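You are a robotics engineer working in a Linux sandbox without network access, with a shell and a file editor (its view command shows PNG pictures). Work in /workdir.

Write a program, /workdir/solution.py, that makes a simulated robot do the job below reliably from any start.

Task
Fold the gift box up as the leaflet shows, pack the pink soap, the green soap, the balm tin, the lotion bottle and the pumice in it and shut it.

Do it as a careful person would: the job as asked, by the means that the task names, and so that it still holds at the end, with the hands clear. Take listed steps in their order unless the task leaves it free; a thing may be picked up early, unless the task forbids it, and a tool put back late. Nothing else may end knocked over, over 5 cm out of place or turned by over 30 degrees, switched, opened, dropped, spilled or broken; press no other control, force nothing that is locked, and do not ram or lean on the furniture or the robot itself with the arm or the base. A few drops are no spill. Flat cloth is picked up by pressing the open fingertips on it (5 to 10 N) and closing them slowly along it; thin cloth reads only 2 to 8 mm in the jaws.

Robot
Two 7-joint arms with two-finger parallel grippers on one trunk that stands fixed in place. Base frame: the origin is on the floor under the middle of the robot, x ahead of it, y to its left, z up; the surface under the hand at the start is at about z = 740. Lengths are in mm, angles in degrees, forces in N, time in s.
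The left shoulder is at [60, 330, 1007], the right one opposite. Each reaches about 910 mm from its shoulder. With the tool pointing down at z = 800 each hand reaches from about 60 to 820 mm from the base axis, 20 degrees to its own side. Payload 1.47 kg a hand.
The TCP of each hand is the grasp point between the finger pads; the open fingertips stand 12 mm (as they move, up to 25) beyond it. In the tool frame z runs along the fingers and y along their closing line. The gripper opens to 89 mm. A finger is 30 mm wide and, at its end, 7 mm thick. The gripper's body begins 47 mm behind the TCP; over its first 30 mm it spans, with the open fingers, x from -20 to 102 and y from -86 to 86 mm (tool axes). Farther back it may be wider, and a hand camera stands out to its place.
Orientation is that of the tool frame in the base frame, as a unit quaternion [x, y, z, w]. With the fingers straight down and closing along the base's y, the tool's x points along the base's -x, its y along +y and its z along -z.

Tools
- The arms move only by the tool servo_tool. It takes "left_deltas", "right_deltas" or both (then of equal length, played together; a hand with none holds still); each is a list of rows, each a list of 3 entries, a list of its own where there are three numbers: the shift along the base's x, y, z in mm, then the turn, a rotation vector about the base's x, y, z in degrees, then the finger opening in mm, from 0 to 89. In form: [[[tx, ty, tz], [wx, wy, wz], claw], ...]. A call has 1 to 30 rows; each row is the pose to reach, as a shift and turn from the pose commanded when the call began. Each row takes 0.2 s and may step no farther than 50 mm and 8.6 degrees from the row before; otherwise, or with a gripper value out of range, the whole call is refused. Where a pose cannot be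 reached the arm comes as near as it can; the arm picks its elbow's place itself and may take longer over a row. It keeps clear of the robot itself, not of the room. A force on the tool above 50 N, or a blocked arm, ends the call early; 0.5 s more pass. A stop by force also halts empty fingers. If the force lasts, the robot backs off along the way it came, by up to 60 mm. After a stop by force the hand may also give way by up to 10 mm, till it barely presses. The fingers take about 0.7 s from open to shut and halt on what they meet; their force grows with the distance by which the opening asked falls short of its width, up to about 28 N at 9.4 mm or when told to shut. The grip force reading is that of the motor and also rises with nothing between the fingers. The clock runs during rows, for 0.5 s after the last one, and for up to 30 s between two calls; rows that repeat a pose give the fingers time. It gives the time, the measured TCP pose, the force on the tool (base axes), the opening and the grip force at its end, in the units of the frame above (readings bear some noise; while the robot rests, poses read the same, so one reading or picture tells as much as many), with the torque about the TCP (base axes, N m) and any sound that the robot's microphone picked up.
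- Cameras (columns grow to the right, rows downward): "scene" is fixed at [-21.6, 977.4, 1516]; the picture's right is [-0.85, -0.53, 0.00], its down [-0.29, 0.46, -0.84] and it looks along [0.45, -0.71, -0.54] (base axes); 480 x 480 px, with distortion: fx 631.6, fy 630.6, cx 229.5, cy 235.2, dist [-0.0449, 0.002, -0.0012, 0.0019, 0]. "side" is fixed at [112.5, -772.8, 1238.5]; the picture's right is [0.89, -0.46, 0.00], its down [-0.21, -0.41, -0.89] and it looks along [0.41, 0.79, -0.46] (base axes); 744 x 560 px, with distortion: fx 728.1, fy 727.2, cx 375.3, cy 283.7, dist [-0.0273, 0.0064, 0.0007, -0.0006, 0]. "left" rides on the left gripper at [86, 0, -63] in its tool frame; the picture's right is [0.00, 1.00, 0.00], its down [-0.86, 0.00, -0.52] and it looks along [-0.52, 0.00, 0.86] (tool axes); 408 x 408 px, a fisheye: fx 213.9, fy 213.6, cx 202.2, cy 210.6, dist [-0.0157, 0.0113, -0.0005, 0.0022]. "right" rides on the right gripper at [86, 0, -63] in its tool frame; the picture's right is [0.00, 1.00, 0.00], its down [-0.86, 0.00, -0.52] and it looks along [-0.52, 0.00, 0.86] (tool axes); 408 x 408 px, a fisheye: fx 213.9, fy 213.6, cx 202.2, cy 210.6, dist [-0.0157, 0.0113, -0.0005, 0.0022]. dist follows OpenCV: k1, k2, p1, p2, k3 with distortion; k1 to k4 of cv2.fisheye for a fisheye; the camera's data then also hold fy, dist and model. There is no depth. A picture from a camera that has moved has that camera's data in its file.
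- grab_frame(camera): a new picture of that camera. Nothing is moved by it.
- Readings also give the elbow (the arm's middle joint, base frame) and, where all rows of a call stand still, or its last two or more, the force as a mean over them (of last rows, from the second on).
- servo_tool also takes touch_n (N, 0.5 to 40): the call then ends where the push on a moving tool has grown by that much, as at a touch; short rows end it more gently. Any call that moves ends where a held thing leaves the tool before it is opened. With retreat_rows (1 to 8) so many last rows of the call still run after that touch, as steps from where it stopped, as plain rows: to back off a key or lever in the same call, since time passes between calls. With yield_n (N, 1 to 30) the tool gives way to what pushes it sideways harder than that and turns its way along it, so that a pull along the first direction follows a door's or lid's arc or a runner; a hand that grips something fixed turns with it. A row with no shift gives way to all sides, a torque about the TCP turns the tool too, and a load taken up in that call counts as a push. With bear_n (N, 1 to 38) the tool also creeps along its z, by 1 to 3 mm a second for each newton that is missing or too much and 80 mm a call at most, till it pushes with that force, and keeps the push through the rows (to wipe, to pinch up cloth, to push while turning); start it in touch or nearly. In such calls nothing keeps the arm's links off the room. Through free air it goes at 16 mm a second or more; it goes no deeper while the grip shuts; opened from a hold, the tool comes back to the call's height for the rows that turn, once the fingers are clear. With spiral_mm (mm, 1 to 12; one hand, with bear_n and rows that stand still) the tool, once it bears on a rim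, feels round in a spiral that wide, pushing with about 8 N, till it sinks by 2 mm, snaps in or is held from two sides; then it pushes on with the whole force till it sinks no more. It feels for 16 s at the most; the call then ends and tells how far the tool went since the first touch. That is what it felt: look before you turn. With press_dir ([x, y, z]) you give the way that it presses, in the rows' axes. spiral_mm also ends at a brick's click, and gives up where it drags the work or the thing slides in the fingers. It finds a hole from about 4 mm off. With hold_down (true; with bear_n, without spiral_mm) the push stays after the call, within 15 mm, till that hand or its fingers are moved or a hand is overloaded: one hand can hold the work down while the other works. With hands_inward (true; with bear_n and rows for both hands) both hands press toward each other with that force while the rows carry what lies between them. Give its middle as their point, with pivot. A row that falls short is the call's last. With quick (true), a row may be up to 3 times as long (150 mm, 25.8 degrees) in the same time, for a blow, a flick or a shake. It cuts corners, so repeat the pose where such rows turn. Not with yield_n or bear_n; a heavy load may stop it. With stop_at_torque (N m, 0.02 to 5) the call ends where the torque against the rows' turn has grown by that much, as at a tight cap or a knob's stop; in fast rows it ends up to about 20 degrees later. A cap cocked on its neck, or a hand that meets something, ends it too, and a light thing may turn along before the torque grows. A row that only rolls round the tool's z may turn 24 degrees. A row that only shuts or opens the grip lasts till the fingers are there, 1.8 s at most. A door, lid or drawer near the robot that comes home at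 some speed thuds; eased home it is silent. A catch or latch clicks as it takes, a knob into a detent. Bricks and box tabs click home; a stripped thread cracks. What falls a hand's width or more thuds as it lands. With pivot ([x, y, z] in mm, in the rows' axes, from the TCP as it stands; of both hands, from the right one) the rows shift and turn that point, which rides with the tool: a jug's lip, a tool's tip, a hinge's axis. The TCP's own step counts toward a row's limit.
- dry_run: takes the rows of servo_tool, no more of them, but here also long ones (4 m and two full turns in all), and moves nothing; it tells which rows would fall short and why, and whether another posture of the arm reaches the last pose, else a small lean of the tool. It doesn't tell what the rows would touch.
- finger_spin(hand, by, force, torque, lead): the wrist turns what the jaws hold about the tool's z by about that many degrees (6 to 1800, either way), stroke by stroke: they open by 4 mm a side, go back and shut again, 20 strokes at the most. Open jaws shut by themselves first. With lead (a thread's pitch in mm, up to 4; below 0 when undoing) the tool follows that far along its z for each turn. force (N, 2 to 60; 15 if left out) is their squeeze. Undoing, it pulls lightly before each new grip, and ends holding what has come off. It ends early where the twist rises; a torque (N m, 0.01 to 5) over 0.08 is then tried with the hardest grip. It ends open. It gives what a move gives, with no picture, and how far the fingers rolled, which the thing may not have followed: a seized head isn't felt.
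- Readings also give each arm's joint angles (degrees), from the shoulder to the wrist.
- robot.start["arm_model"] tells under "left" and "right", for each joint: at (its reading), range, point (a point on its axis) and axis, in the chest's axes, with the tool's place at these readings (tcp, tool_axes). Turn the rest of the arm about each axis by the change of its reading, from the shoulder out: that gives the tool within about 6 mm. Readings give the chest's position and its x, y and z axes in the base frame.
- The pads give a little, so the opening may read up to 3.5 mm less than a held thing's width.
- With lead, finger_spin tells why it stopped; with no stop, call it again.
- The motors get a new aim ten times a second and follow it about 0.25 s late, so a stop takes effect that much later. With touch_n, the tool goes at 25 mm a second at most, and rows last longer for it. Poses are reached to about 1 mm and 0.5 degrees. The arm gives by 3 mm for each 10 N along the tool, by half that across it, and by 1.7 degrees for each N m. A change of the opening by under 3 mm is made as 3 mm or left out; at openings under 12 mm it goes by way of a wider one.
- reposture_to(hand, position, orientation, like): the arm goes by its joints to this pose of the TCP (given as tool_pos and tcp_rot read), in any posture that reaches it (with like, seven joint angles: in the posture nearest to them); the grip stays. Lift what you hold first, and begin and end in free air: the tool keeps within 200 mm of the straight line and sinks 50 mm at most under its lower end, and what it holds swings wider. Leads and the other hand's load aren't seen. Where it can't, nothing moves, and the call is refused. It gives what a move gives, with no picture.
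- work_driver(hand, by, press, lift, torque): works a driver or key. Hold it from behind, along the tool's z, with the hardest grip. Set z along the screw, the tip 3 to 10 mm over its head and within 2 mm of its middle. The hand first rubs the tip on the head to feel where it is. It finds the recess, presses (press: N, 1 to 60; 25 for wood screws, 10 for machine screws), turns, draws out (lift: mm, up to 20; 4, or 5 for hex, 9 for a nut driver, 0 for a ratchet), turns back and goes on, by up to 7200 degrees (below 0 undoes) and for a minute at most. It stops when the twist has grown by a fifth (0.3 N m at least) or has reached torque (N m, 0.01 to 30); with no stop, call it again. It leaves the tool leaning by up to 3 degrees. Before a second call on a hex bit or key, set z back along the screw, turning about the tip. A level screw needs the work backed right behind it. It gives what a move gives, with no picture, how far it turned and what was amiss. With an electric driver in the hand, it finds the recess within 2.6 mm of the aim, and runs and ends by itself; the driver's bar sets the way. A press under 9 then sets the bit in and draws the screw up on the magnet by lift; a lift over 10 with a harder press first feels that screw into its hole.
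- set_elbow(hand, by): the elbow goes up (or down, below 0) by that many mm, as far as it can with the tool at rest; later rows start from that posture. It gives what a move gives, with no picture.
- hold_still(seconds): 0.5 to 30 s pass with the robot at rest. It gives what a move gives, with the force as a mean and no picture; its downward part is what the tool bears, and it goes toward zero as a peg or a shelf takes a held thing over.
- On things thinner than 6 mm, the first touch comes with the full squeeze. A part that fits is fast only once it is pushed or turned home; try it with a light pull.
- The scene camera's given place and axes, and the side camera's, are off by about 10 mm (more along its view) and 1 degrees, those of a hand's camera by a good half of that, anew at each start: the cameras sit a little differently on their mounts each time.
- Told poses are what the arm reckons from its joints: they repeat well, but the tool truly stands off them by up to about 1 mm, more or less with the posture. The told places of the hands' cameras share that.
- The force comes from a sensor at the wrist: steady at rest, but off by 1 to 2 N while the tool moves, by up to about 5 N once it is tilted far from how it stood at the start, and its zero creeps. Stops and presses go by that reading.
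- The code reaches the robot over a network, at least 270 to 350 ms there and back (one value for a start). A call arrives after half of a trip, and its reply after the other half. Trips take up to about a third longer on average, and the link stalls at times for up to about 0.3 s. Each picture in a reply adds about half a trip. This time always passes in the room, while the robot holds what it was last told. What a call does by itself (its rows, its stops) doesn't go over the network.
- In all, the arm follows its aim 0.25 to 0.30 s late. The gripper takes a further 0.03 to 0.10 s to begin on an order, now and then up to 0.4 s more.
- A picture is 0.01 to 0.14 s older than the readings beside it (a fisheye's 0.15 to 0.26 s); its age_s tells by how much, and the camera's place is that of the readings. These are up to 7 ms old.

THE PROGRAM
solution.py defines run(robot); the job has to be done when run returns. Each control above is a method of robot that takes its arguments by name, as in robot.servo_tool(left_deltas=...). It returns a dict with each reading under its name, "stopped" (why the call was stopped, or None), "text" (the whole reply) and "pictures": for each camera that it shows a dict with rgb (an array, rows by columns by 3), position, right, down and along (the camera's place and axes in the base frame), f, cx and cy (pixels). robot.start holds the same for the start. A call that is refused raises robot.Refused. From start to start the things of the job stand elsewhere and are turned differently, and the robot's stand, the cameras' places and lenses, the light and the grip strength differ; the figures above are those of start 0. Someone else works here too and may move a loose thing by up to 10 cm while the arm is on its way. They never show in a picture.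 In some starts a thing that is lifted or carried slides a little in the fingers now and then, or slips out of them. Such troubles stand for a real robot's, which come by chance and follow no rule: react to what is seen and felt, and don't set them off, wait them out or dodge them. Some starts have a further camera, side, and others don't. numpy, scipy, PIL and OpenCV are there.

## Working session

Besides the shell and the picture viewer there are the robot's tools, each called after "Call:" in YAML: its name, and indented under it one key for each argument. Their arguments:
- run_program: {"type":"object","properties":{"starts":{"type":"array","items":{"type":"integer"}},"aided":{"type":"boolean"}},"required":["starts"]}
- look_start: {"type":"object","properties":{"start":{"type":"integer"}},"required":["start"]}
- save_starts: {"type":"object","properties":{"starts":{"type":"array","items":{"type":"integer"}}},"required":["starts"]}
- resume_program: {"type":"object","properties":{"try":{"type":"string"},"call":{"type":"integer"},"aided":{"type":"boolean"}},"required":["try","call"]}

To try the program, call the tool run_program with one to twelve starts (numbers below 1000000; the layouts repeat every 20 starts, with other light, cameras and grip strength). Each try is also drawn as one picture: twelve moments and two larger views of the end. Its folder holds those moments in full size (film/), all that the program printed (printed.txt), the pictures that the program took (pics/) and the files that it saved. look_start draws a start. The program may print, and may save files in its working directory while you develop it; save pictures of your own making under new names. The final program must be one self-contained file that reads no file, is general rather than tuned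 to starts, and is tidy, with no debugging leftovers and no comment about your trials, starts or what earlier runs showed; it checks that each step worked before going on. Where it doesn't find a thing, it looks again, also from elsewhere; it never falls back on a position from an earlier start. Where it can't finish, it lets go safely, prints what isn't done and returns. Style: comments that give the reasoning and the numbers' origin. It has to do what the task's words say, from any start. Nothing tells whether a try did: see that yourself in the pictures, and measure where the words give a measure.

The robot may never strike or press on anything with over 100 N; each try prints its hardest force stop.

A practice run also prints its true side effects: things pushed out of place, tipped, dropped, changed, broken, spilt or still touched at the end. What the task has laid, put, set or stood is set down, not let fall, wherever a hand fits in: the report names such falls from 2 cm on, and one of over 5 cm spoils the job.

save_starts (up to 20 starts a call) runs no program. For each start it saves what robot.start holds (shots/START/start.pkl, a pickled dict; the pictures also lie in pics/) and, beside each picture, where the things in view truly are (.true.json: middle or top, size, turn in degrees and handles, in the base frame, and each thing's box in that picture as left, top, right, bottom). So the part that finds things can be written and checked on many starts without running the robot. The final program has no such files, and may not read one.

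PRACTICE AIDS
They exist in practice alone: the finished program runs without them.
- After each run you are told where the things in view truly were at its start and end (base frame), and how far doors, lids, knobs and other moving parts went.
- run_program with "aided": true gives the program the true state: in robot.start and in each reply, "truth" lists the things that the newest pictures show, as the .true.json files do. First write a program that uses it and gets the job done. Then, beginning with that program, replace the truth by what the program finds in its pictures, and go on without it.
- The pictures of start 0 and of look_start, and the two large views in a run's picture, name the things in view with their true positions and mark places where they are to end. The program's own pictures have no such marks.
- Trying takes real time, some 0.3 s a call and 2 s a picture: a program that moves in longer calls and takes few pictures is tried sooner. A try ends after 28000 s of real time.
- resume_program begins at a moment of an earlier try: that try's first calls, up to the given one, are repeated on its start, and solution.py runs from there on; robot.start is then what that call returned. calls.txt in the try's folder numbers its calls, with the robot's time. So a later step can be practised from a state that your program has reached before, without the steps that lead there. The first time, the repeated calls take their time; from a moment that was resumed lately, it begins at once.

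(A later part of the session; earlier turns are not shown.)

View /workdir/m.png

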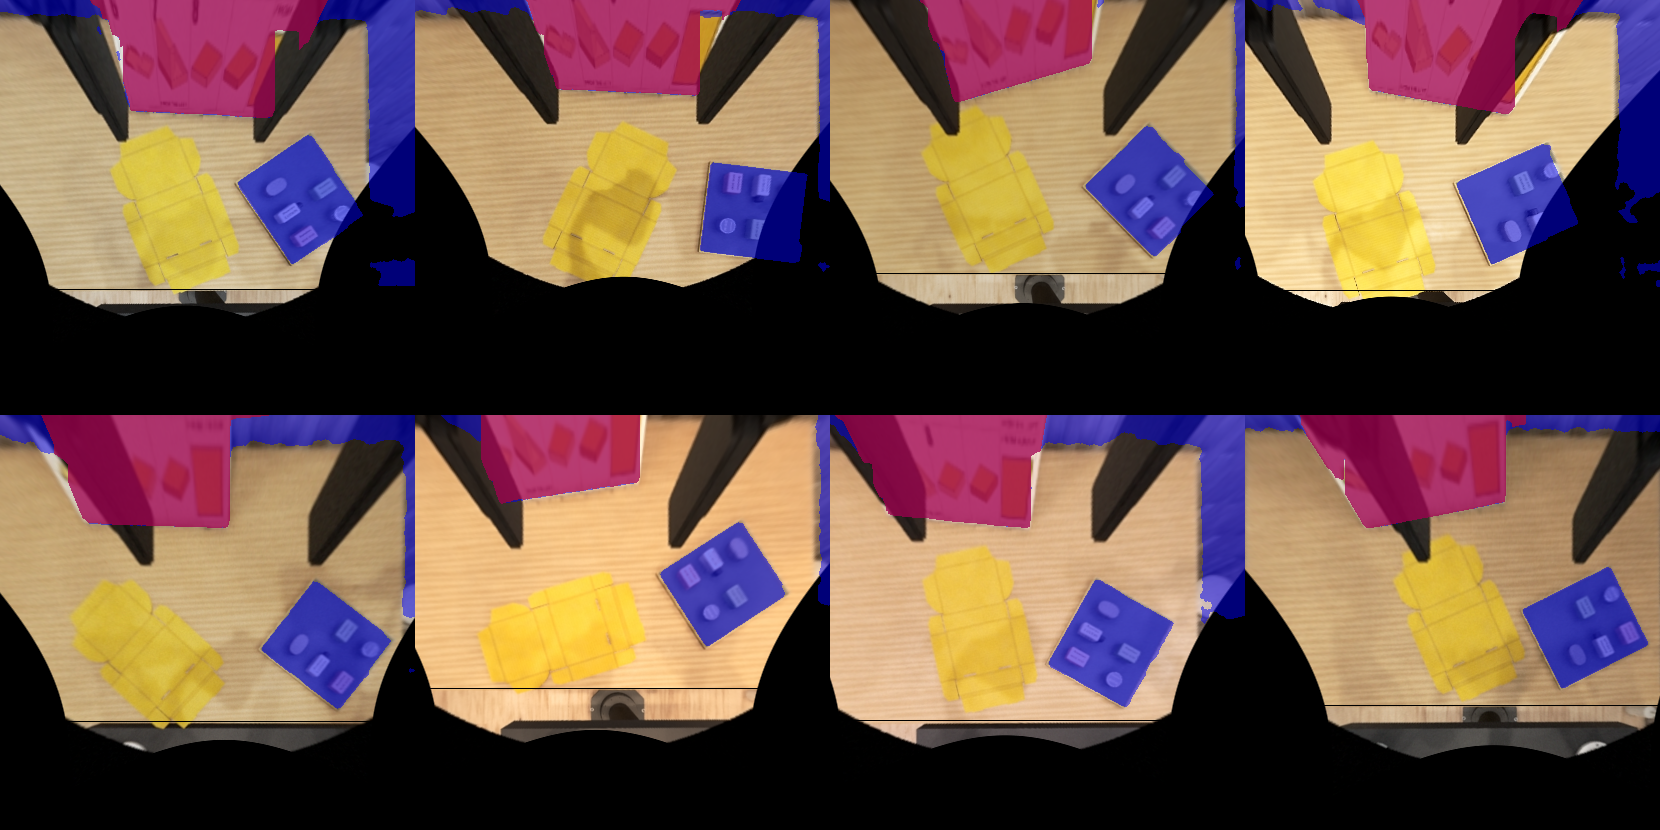

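```bash
cd /workdir; ls; ls src dev; cat src/00_head.py src/10_geom.py
```

```text
__pycache__
dev
m.png
m2.png
m_left.png
m_scene.png
m_side.png
pics
runs
shots
solution.py
src
start0
t_sum.py
dev:
arm.py
base0.py
base1.py
cal.pkl
cam.py
clear.py
e1.py
e10.py
e11.py
e12.py
e13.py
e14.py
e15.py
e16.py
e17.py
e18.py
e2.py
e3.py
e4.py
e5.py
e6.py
e7.py
e8.py
e9.py
grid.py
lib.py
mk.sh
mont.py
prim.py
t.py
t_cal.py
t_cal2.py
t_cal3.py
t_col.py
t_out.py
t_room.py
tops.py

src:
00_head.py
10_geom.py
20_vision.py
25_room.py
"""Fold the gift box as the leaflet shows, pack the five things in it and shut it.

One hand holds the blank down while a shut fingertip of the other lifts a
panel by its cut edge and folds it past upright, since card springs back by
about half.  The hand cameras calibrate themselves on the flat blank and then
follow the box by fitting a hinged model of it to its yellow outline, which
also tells how far each fold has stayed.

Lengths are in mm, angles in degrees, forces in N.  Box frame: origin on the
table under the middle of the floor, X toward the right side, Y toward the lid.
"""
import math
from collections import namedtuple

import cv2
import numpy as np
from scipy.optimize import least_squares
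from scipy.spatial.transform import Rotation

TABLE = 740.0                      # height of the table, from the task
UP = np.array([0.0, 0.0, 1.0])
HANDS = ("left", "right")
OTHER = {"left": "right", "right": "left"}
SIGN = {"left": -1, "right": 1}    # sign of X on that side of the box


class Failed(Exception):
    """A step that could not be done."""


# ---------------------------------------------------------------- geometry

def sind(a):
    return math.sin(math.radians(a))


def cosd(a):
    return math.cos(math.radians(a))


def wrap(a):
    return (a + 180) % 360 - 180


def heading(a):
    """Level unit vector at azimuth a."""
    return np.array([cosd(a), sind(a), 0.0])


def azimuth(v):
    return math.degrees(math.atan2(v[1], v[0]))


def turn(vector):
    return Rotation.from_rotvec(np.asarray(vector, float), degrees=True).as_matrix()


def turn_vector(matrix):
    return Rotation.from_matrix(matrix).as_rotvec(degrees=True)


def tool_axes(camera, lean=0.0, toward=0.0):
    """Fingers down, the camera on the side of azimuth `camera`, the body leaning toward an azimuth."""
    return turn(np.cross(UP, heading(toward)) * lean) @ turn(UP * camera) @ np.diag([1.0, -1.0, -1.0])


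def split_axes(axes):
    """The reverse of tool_axes: the camera's azimuth, and the lean as a rotation vector."""
    body = -axes[:, 2]
    axis = np.cross(UP, body)
    size = np.linalg.norm(axis)
    lean = axis / size * math.degrees(math.atan2(size, body[2])) if size > 1e-9 else np.zeros(3)
    return azimuth((turn(-lean) @ axes)[:, 0]), lean


def both_ways(half):
    """An outline that is symmetric in X, from its right half."""
    return half + [(-x, y) for x, y in reversed(half)]


# The blank as measured in rectified pictures.  Each panel has its parent, a point of its crease,
# the azimuth in which it points away from that crease, and its outline, all lying flat.
CARD = 2.6
SIDE_X, WALL_Y, EAR_Y, WING_X = 96.5, 74.1, 70.6, 92.0
TOP_Y, INNER_Y, LID_Y, FLAP_Y = -121.8, -129.2, 122.1, 260.2
SIDE_LENGTH, INNER_EDGE, FLAP_LENGTH, WING_LENGTH = 48.0, -176.0, 39.5, 40.0
PANELS = {
    "floor": (None, (0, 0), 0, both_ways([(SIDE_X, -WALL_Y), (SIDE_X, WALL_Y)])),
    "front wall": ("floor", (0, -WALL_Y), -90, both_ways([(96.5, TOP_Y), (96.5, -WALL_Y)])),
    "wall top": ("front wall", (0, TOP_Y), -90, both_ways([(94, INNER_Y), (94, TOP_Y)])),
    "inner wall": ("wall top", (0, INNER_Y), -90, both_ways(
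        [(35, INNER_EDGE), (37, -179), (70, -179), (72, INNER_EDGE), (91.2, INNER_EDGE), (93.8, INNER_Y)])),
    "back wall": ("floor", (0, WALL_Y), 90, both_ways([(96.5, WALL_Y), (96.5, LID_Y)])),
    "lid": ("back wall", (0, LID_Y), 90, both_ways([(WING_X, LID_Y), (WING_X, FLAP_Y)])),
    "flap": ("lid", (0, FLAP_Y), 90, both_ways([(87.3, FLAP_Y), (75.6, FLAP_Y + FLAP_LENGTH)])),
}
for _side, _s in SIGN.items():
    for _name, _parent, (_x, _y), _out, _outline in (
            ("side", "floor", (SIDE_X, 0), 90 - 90 * _s,
             [(SIDE_X, -EAR_Y), (144.5, -EAR_Y), (144.5, EAR_Y), (SIDE_X, EAR_Y)]),
            ("front ear", _side + " side", (120, -EAR_Y), -90,
             [(99, -EAR_Y), (99, -131.5), (133, -131.5), (142.7, -112), (142.7, -EAR_Y)]),
            ("back ear", _side + " side", (120, EAR_Y), 90,
             [(99, EAR_Y), (99, 125.6), (133, 125.6), (142.7, 106), (142.7, EAR_Y)]),
            ("wing", "lid", (WING_X, 190), 90 - 90 * _s,
             [(WING_X, 127.3), (111, 136.5), (123.5, 154), (132, 174), (132, 238), (WING_X, 253.7)])):
        PANELS[f"{_side} {_name}"] = (_parent, (_s * _x, _y), _out, [(_s * x, y) for x, y in _outline])


def rim_samples(spacing=5.0):
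    """Points along all panel rims in the card's middle plane: panel number, place, outward direction."""
    rows = []
    for number, (_, _, _, outline) in enumerate(PANELS.values()):
        corners = np.array(outline, float)
        sense = np.sign(cv2.contourArea(corners.astype(np.float32), True))
        for a, b in zip(corners, np.roll(corners, -1, axis=0)):
            length = np.linalg.norm(b - a)
            out = sense * np.array([b[1] - a[1], a[0] - b[0]]) / length
            count = max(1, round(length / spacing))
            rows += [[number, *(a + (b - a) * i / count), CARD / 2, *out, 0, i > 0] for i in range(count)]
    rows = np.array(rows)
    return rows[:, 0].astype(int), rows[:, 1:4], rows[:, 4:7], rows[:, 7] > 0


RIM_PANEL, RIM_POINT, RIM_OUT, RIM_STRAIGHT = rim_samples()


class Box:
    """Where the box lies on the table, and the angle of each of its creases."""

    def __init__(self, x, y, yaw, folds=None):
        self.centre, self.yaw = np.array([x, y, TABLE]), yaw
        self.X, self.Y = heading(yaw), heading(yaw + 90)
        self.folds = {**dict.fromkeys(PANELS, 0.0), **(folds or {})}

    def at(self, x, y, z=0.0):
        return self.centre + x * self.X + y * self.Y + z * UP

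    def local(self, point):
        return (np.asarray(point) - self.centre) @ np.array([self.X, self.Y, UP]).T

    def toward(self, angle):
        return heading(self.yaw + angle)

    def axes(self, camera, lean=0.0, toward=0.0):
        return tool_axes(self.yaw + camera, lean, self.yaw + toward)

    def moved(self, x, y, yaw):
        return Box(x, y, yaw, self.folds)

    def folded(self, folds):
        return Box(*self.centre[:2], self.yaw, {**self.folds, **folds})

    def frames(self):
        """For each panel, the rotation and the shift that take it from flat to its place."""
        frames = {}
        for name, (parent, crease, out, _) in PANELS.items():
            if parent is None:
                frames[name] = (np.array([self.X, self.Y, UP]).T, self.centre)
                continue
            axes, shift = frames[parent]
            pivot = np.array([*crease, CARD / 2])
            folded = axes @ turn(heading(out - 90) * self.folds[name])
            frames[name] = (folded, shift + (axes - folded) @ pivot)
        return np.array([f[0] for f in frames.values()]), np.array([f[1] for f in frames.values()])

    def place(self, panel=RIM_PANEL, flat=RIM_POINT):
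        """Where points of the flat blank are now; by default all the rim samples."""
        axes, shift = self.frames()
        return np.einsum("nij,nj->ni", axes[panel], flat) + shift[panel]
```

```bash
cd /workdir; cat src/20_vision.py
```

```text
# ---------------------------------------------------------------- seeing the box

LENS_CIRCLE = 232      # px; the fisheye's picture is black from about 240 px off its middle
BODY_ROW = 335         # px; from here down the gripper's own body fills the picture


def sample(image, uv):
    uv = uv.astype(np.float32)
    flat = uv.reshape(-1, uv.shape[-2], 2)
    found = cv2.remap(image, flat[..., 0], flat[..., 1], cv2.INTER_LINEAR)
    return found.reshape(uv.shape[:-1] + image.shape[2:])


class View:
    """A picture from a hand's camera."""

    def __init__(self, hand, picture, mount):
        self.hand = hand
        self.rgb = np.asarray(picture["rgb"], np.float32)
        self.told = (np.array(picture["position"], float), Rotation.from_matrix(
            np.array([picture[k] for k in ("right", "down", "along")], float).T).as_matrix())
        self.focal = np.array([picture["f"], picture["fy"]])
        self.middle = np.array([picture["cx"], picture["cy"]])
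        self.lens = picture["dist"]
        self.mount_at(mount)
        # Green minus blue, over the brightness, is blind to shadows: about 0.27 on the card, 0.1 on wood.
        bright = self.rgb.sum(axis=2)
        self.yellow = (self.rgb[..., 1] - self.rgb[..., 2]) / (bright + 20)
        rows, columns = np.indices(bright.shape)
        self.inside = (np.hypot(columns - self.middle[0], rows - self.middle[1]) < LENS_CIRCLE) & (rows < BODY_ROW)
        # Black things (the fingers, above all) hide what is behind them and tint the pixels next to them.
        black = (bright < 150) & (cv2.blur(self.yellow, (3, 3)) < 0.18)
        black = cv2.morphologyEx(black.astype(np.uint8), cv2.MORPH_OPEN, np.ones((3, 3)))
        self.clear = (self.inside & (cv2.dilate(black, np.ones((5, 5))) == 0)).astype(np.float32)

    def mount_at(self, mount):
        """mount: the camera's shift and turn against its told pose, and by how many px edges bleed."""
        position, axes = self.told
        self.position, self.axes, self.bleed = position + axes @ mount[:3], axes @ turn(mount[3:6]), mount[6]

    def project(self, points):
        seen = (points - self.position) @ self.axes
        radius = np.hypot(seen[..., 0], seen[..., 1]) + 1e-9
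        angle = np.arctan2(radius, seen[..., 2])
        angle = angle * np.polyval([*self.lens[3::-1], 1], angle ** 2)
        return seen[..., :2] * (angle / radius)[..., None] * self.focal + self.middle

    def silhouette(self, box, scale=2):
        uv = self.project(box.place())
        mask = np.zeros((scale * self.rgb.shape[0], scale * self.rgb.shape[1]), np.uint8)
        for number in range(len(PANELS)):
            corners = np.round((scale * (uv[RIM_PANEL == number] + 0.5) - 0.5) * 16).astype(np.int32)
            cv2.fillPoly(mask, [corners], 255, shift=4)
        return cv2.resize(mask, self.rgb.shape[1::-1], interpolation=cv2.INTER_AREA).astype(np.float32) / 255

    def card_level(self):
        """The yellowness half way between the table's and the card's, which the colour cast shifts."""
        values = cv2.blur(self.yellow, (3, 3))[self.clear > 0]
        level = 0.19
        for _ in range(3):
            card, wood = values[values > level], values[(values <= level) & (values > 0.04)]
            if min(len(card), len(wood)) > 300:
                level = (np.median(card) + np.median(wood)) / 2
        return level

    def tones(self):
        """Redness, yellowness and brightness as logarithms against the table's wood: free of cast and exposure."""
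        red, green, blue = np.log(cv2.blur(self.rgb, (3, 3)) + 5).transpose(2, 0, 1)
        tones = np.dstack([red - green, green - blue, green])
        wood = (self.clear > 0) & (self.yellow > 0.055) & (self.yellow < self.card_level())
        return tones - np.median(tones[wood], axis=0) if wood.sum() > 300 else tones - np.float32([0.15, 0.28, 5.16])


class Plan:
    """A square grid of points on a level plane; rows run along x, columns along y."""

    def __init__(self, centre, reach, step, height=0.0):
        self.step = step
        span = np.arange(-round(reach / step), round(reach / step) + 1) * step
        x, y = np.meshgrid(centre[0] + span, centre[1] + span, indexing="ij")
        self.points = np.stack([x, y, np.full_like(x, TABLE + height)], axis=-1)

    def of(self, view, image):
        return sample(image, view.project(self.points))


def search_box(view, box, reach, yaw_range):
    """The pose near `box` at which its silhouette covers the most card and the least table."""
    step, size = 5.0, 340.0       # the blank reaches 320 mm from the middle of its floor
    card = np.where(cv2.blur(view.yellow, (3, 3)) > view.card_level(), 1, -1).astype(np.float32) * view.clear
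    seen = Plan(box.centre, size + reach, step).of(view, card)
    # A view from straight above the box's middle would lose the parallax of the raised panels.
    shape = Plan(box.centre, size, step).of(view, view.silhouette(box))
    if max(abs(angle) for angle in box.folds.values()) < 5:
        shape = np.zeros_like(shape)
        cells = (box.place()[:, 1::-1] - box.centre[1::-1] + size) / step
        for number in range(len(PANELS)):
            cv2.fillPoly(shape, [np.round(cells[RIM_PANEL == number] * 16).astype(np.int32)], 1, shift=4)
    best = (-np.inf, box)
    for angle in np.arange(-yaw_range, yaw_range + 1, 3.0):
        spin = cv2.getRotationMatrix2D((size / step, size / step), angle, 1)
        score = cv2.matchTemplate(seen, cv2.warpAffine(shape, spin, shape.shape), cv2.TM_CCORR)
        row, column = np.unravel_index(score.argmax(), score.shape)
        if score.max() > best[0]:
            shift = (np.array([row, column]) - (len(score) - 1) / 2) * step
            best = (score.max(), box.moved(*(box.centre[:2] + shift), wrap(box.yaw + angle)))
    return best[1]


def find_edges(view, box, width):
    """Pair the rim samples that lie on the box's silhouette with the card's edge within `width` px.

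    Returns their panels, their places on the flat blank, the edge points and the outward normals in the
    picture, and the panels of all the samples at which an edge should have shown.
    """
    axes, _ = box.frames()
    axes = axes[RIM_PANEL]
    points = box.place()
    uv = view.project(points)
    along = view.project(points + np.einsum("nij,nj->ni", axes, np.cross(UP, RIM_OUT))) - uv
    normal = along[:, ::-1] * [1, -1] / (np.linalg.norm(along, axis=1)[:, None] + 1e-9)
    outward = view.project(points + np.einsum("nij,nj->ni", axes, RIM_OUT)) - uv
    normal *= np.where((normal * outward).sum(axis=1) < 0, -1, 1)[:, None]
    # Of the card's two faces, the one whose rim sticks out farther makes the silhouette.
    face = view.project(points + axes[:, :, 2] * CARD / 2) - uv
    side = np.where((normal * face).sum(axis=1) < 0, -1, 1)[:, None]
    flat, uv = RIM_POINT + side * UP * CARD / 2, uv + side * face

    offsets = np.arange(-width - 3, width + 3.01, 0.5)
    line = uv[:, None] + offsets[:, None] * normal[:, None]
    drawn = sample(view.silhouette(box), line)
    due = (RIM_STRAIGHT & (drawn[:, (offsets > 1.4) & (offsets < 5)].max(axis=1) < 0.3)
           & (drawn[:, (offsets < -2) & (offsets > -5)].min(axis=1) > 0.7)
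           & (sample(view.clear, line)[:, abs(offsets) < 5].min(axis=1) > 0.99))
    profile = sample(view.yellow, line)
    # Means over 1.5 to 3 px to either side of each candidate place, clear of the lens's blur.
    windows = np.lib.stride_tricks.sliding_window_view(profile, 13, axis=1)
    inner, outer = windows[..., :4].mean(axis=2), windows[..., -4:].mean(axis=2)
    drop = windows[..., :6].mean(axis=2) - windows[..., 7:].mean(axis=2)
    level = view.card_level()
    drop = np.where((inner > level) & (outer < level), drop - 0.002 * abs(offsets[6:-6]), 0)
    rows, best = np.arange(len(uv)), drop.argmax(axis=1)
    inner, outer = inner[rows, best], outer[rows, best]
    share = (windows[rows, best, 3:10] - outer[:, None]) / np.maximum(inner - outer, 1e-3)[:, None]
    offset = offsets[6:-6][best] + 0.5 * (np.clip(share, 0, 1).sum(axis=1) - 3.5)
    found = due & (drop[rows, best] > 0.06)
    return (RIM_PANEL[found], flat[found], (uv + offset[:, None] * normal)[found], normal[found]), RIM_PANEL[due]


def edge_errors(view, box, edges):
    panel, flat, uv, normal = edges
    return ((view.project(box.place(panel, flat)) - uv) * normal).sum(axis=1) + view.bleed


def fit_box(views, box, loose=None, mount=None, widths=(9, 5, 3, 3)):
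    """Fit the box's pose to the outline in the views.

    `loose` names creases to fit as well, each with how far it may be from its angle in `box`.  With
    `mount`, the views are of one camera, whose mount is fitted too and changed in place.
    """
    loose = loose or {}
    count = 3 + len(loose)
    values = np.array([*box.centre[:2], box.yaw, *(box.folds[name] for name in loose)])
    spread = np.array([100, 100, 30, *loose.values()], float)
    prior = values.copy()
    if mount is not None:       # the task gives about 6 mm and 0.6 degrees for all three axes together
        values, prior = np.append(values, mount), np.append(prior, np.zeros(7))
        spread = np.append(spread, [4, 4, 4, 0.33, 0.33, 0.33, 0.5])

    def apply(values):
        if mount is not None:
            mount[:] = values[count:]
            for view in views:
                view.mount_at(mount)
        return box.moved(*values[:3]).folded(dict(zip(loose, values[3:count])))

    def errors(values, pairs, scale):
        trial = apply(values)
        off = np.concatenate([edge_errors(view, trial, edges) for view, edges in zip(views, pairs)])
        # Cauchy's loss, as some edges belong to something else.  All edges of a view share the arm's
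        # error of pose, so each counts far less than its own sharpness would allow.
        off = 0.2 * np.sign(off) * scale * np.sqrt(np.log1p((off / scale) ** 2))
        return np.concatenate([off, (values - prior) / spread])

    for width in widths:
        pairs = [find_edges(view, apply(values), width)[0] for view in views]
        values = least_squares(errors, values, args=(pairs, width / 4), x_scale=spread, max_nfev=8).x
    return apply(values)


def agreement(views, box, panels=PANELS):
    """How many rim samples of these panels lie on the card's edge, and how many of them are in view."""
    numbers = [list(PANELS).index(name) for name in panels]
    hits = due = 0
    for view in views:
        edges, expected = find_edges(view, box, 3)
        hits += np.isin(edges[0][abs(edge_errors(view, box, edges)) < 1.5], numbers).sum()
        due += np.isin(expected, numbers).sum()
    return hits, due
```

```bash
cd /workdir; cat src/25_room.py; cat dev/lib.py dev/mk.sh
```

```text
# ---------------------------------------------------------------- seeing the table and the things

def disc(cells):
    return cv2.getStructuringElement(cv2.MORPH_ELLIPSE, (cells, cells))


def woody(tones):
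    """Wood or card.  All else on the table is at least 0.11 less yellow than wood, or far greener."""
    return (tones[..., 1] + 0.7 * np.minimum(tones[..., 0], 0) > -0.14)


class Room:
    """What is around the box: the table's front edge, the low board with the things, the tall leaflet."""

    def __init__(self, views, box):
        self.plan = plan = Plan((480, 100), 620, 3.0)
        x, y = plan.points[:, 0, 0], plan.points[0, :, 1]
        seen = wood = white = 0
        steps = []
        for view in views:
            tones, clear = plan.of(view, view.tones()), plan.of(view, view.clear) > 0.99
            seen = seen + clear
            wood = wood + (clear & woody(tones))
            white = white + (clear & ~woody(tones) & (tones[..., 2] > -0.1))
            # The robot stands square to the table, so its edge is a step of colour all along one row.  The
            # floor may be wood too; steps are therefore weighed against those that the grain makes.
            step = np.roll(tones, 1, axis=0) - np.roll(tones, -1, axis=0)
            grain = step[clear & woody(tones) & (tones[..., 1] < 0.15) & (x > box.centre[0] - 60)[:, None]]
            grain = grain[np.linalg.norm(grain, axis=1) < 0.2]
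            if len(grain) > 500:
                step = np.linalg.norm(step @ np.linalg.cholesky(np.linalg.inv(np.cov(grain.T))), axis=2)
                usable = (plan.of(view, view.inside.astype(np.float32)) > 0.99) & (abs(y - box.centre[1]) < 350)
                usable &= (usable.sum(axis=1) > 100)[:, None]
                steps.append(np.ma.median(np.ma.masked_array(step, ~usable), axis=1))
        steps = np.ma.median(np.ma.array(steps), axis=0).filled(np.inf)
        grain = np.percentile(steps[(x > box.centre[0] - 60) & (x < box.centre[0] + 200)], 90)
        self.steps,self.grain=steps,grain
        self.edge = x[(x < box.centre[0] - 60) & (steps > 1.7 * grain)].max()

        free = ((2 * wood >= seen) & (seen > 0)).astype(np.uint8)
        free[x < self.edge + 10] = 1                      # the blank may hang over the edge
        free = cv2.morphologyEx(free, cv2.MORPH_CLOSE, disc(3))
        free = cv2.morphologyEx(free, cv2.MORPH_OPEN, disc(9))
        sheet = cv2.morphologyEx((2 * white > seen).astype(np.uint8), cv2.MORPH_CLOSE, disc(5))
        sheet[x < box.centre[0] + 150] = 0
        _, labels, stats, _ = cv2.connectedComponentsWithStats(sheet)
        large = stats[labels, cv2.CC_STAT_AREA] * plan.step ** 2 > 6000     # more than any of the things
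        tall = np.maximum.accumulate(sheet * large, axis=0).astype(np.uint8)
        self.low, self.tall = self.distances(free * (1 - tall)), self.distances(1 - tall)

    def distances(self, free):
        """How far each cell is from what is not free; below 0 inside of that."""
        inner, outer = (cv2.distanceTransform(mask, cv2.DIST_L2, 5) for mask in (1 - free, free))
        return np.minimum(outer - inner, 200) * self.plan.step

    def look_up(self, field, points):
        cells = np.round((points[..., :2] - self.plan.points[0, 0, :2]) / self.plan.step).astype(int)
        cells = np.clip(cells, 0, len(field) - 1)
        return field[cells[..., 0], cells[..., 1]]

    def clearance(self, points):
        """From the things on their board, which reach 30 mm up, and the leaflet, which leans back by 28 degrees."""
        height = points[..., 2] - TABLE
        low = np.hypot(np.maximum(self.look_up(self.low, points), 0), np.maximum(height - 30, 0))
        return np.minimum(low, self.look_up(self.tall, points) * cosd(28) + height * sind(28))


# Each thing's top as it shows in rectified pictures: length, width and the share of that rectangle that
# it fills.  The lotion's cap is black and not part of it.
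LOOKS = {"lotion bottle": (62, 37, 0.90), "balm tin": (45, 44, 0.79), "pink soap": (58, 40, 0.92),
         "green soap": (58, 40, 0.92), "pumice": (61, 38, 0.83)}
THING_HEIGHT, BOARD_HEIGHT = 20.0, 9.0
Thing = namedtuple("Thing", "name misfit place yaw")


def find_things(view, centre, reach, base=BOARD_HEIGHT):
    """The things within `reach` of `centre` that lie `base` above the table, the surest first."""
    plan = Plan(centre, reach + 50, 1.0, base + THING_HEIGHT - 2)
    tones = plan.of(view, view.tones())
    black = tones[..., 2] < -1.0
    ground = woody(tones) | black | (plan.of(view, view.inside.astype(np.float32)) < 0.5)
    # The tops are at least 0.35 brighter than the board beside them, even in shadow.  Wood and card are
    # given the board's brightness, so that a thing which has come to lie on them stands out as well.
    bright = np.where(ground, np.float32(-0.5), np.maximum(tones[..., 2], -0.75))
    raised = (cv2.morphologyEx(bright, cv2.MORPH_TOPHAT, np.ones((55, 55))) > 0.25) & ~ground
    pink = (tones[..., 0] > -0.06) & (tones[..., 1] < -0.17)
    green = tones[..., 1] - tones[..., 0] > 0.02
    found = []
    for names, mask in ((["pink soap"], pink), (["green soap"], green),
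                        (["lotion bottle", "balm tin", "pumice"], ~pink & ~green)):
        mask = cv2.morphologyEx((mask & raised).astype(np.uint8), cv2.MORPH_OPEN, disc(3))
        outlines = cv2.findContours(mask, cv2.RETR_EXTERNAL, cv2.CHAIN_APPROX_NONE)[0]
        cv2.drawContours(mask, outlines, -1, 1, cv2.FILLED)           # fills the lettering
        mask = cv2.morphologyEx(mask, cv2.MORPH_OPEN, disc(13))       # clears the board's pale rim
        for outline in cv2.findContours(mask, cv2.RETR_EXTERNAL, cv2.CHAIN_APPROX_NONE)[0]:
            (column, row), (across, along), angle = cv2.minAreaRect(outline)
            length, width = max(along, across) + 1, min(along, across) + 1
            yaw = -angle if along > across else 90 - angle
            fill = cv2.contourArea(outline) / max(across * along, 1)
            ends = [np.array([row, column]) + end * (length / 2 + 7) * heading(yaw)[:2] for end in (-1, 1)]
            cap = max(cv2.getRectSubPix(np.float32(black & ~woody(tones) | (tones[..., 2] < -1.2)), (9, 9),
                                        (float(c), float(r))).mean() for r, c in ends) > 0.4
            misfit = {name: np.linalg.norm(np.subtract((length, width, fill), LOOKS[name]) * [1, 1, 70])
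                      + 6 * (cap != (name == "lotion bottle")) for name in names}
            name = min(misfit, key=misfit.get)
            place = plan.points[0, 0] + [row, column, 0]
            if misfit[name] < 25 and np.linalg.norm(place[:2] - centre[:2]) < reach:
                found.append(Thing(name, misfit[name], place, yaw))
    return sorted(found, key=lambda thing: thing.misfit)


import glob,json,os,sys,time
from PIL import Image
src=''.join(open(f).read() for f in sorted(glob.glob('/workdir/src/[0-9]*.py')))
open('/tmp/all_src.py','w').write(src)
exec(compile(src,'/tmp/all_src.py','exec'))
np.set_printoptions(precision=2,suppress=True,linewidth=200)
def pic(png):
    c=json.load(open(png[:-4]+'.json')); c['rgb']=np.array(Image.open(png).convert('RGB')); return c
def hand_of(f): return 'left' if f.endswith('left.png') else 'right'
def truth(s):
    T={}
    for f in glob.glob(f'/workdir/shots/{s%20}/pics/*.true.json'):
        for t in json.load(open(f))['things']: T[t['name']]=t
    return T
def draw(view,box,scale=2,width=3):
    im=cv2.resize(view.rgb.astype(np.uint8),None,fx=scale,fy=scale,interpolation=cv2.INTER_CUBIC)
    for u in view.project(box.place()): cv2.circle(im,tuple(np.round((u+.5)*scale-.5).astype(int)),0,(0,0,255),-1)
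    e,_=find_edges(view,box,width)
    for u,r in zip(e[2],edge_errors(view,box,e)): cv2.circle(im,tuple(np.round((u+.5)*scale-.5).astype(int)),1,(0,160,0) if abs(r)<1.5 else (255,0,0),-1)
    return im
def sheet(ims,cols,out='/workdir/m.png'):
    h=max(i.shape[0] for i in ims); w=max(i.shape[1] for i in ims); o=np.zeros((h*((len(ims)+cols-1)//cols),w*cols,3),np.uint8)
    for k,i in enumerate(ims): o[k//cols*h:k//cols*h+i.shape[0],k%cols*w:k%cols*w+i.shape[1]]=i
    Image.fromarray(o).save(out)
FLAT={'gift box':(0,0),'back wall':(0,98.1),'front wall':(0,-98.1),'inner wall':(0,-152.7),'wall top':(0,-125.6),'lid':(0,191),'left side':(-120.6,0),'right side':(120.6,0),'left back ear':(-120.4,97.8),'right back ear':(120.4,97.8),'left front ear':(-120.4,-99.8),'right front ear':(120.4,-99.8),'left lid wing':(-110,194.3),'right lid wing':(110,194.3)}
def true_pose(files):
    T={}
    for f in files:
        for t in json.load(open(f))['things']: T[t['name'].replace('gift box ','')]=t
    A=np.array([FLAT[k] for k in FLAT if k in T]); B=np.array([T[k]['centre'][:2] for k in FLAT if k in T])
    a=(A-A.mean(0))@[1,1j]; b=(B-B.mean(0))@[1,1j]; r=(b*a.conj()).sum(); r/=abs(r); c=B.mean(0)@[1,1j]-r*(A.mean(0)@[1,1j])
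    return np.array([c.real,c.imag,np.degrees(np.angle(r))])
#!/bin/bash
cd /workdir/dev; cat base1.py arm.py clear.py prim.py $1 > ../solution.py; python3 -m py_compile ../solution.py
```

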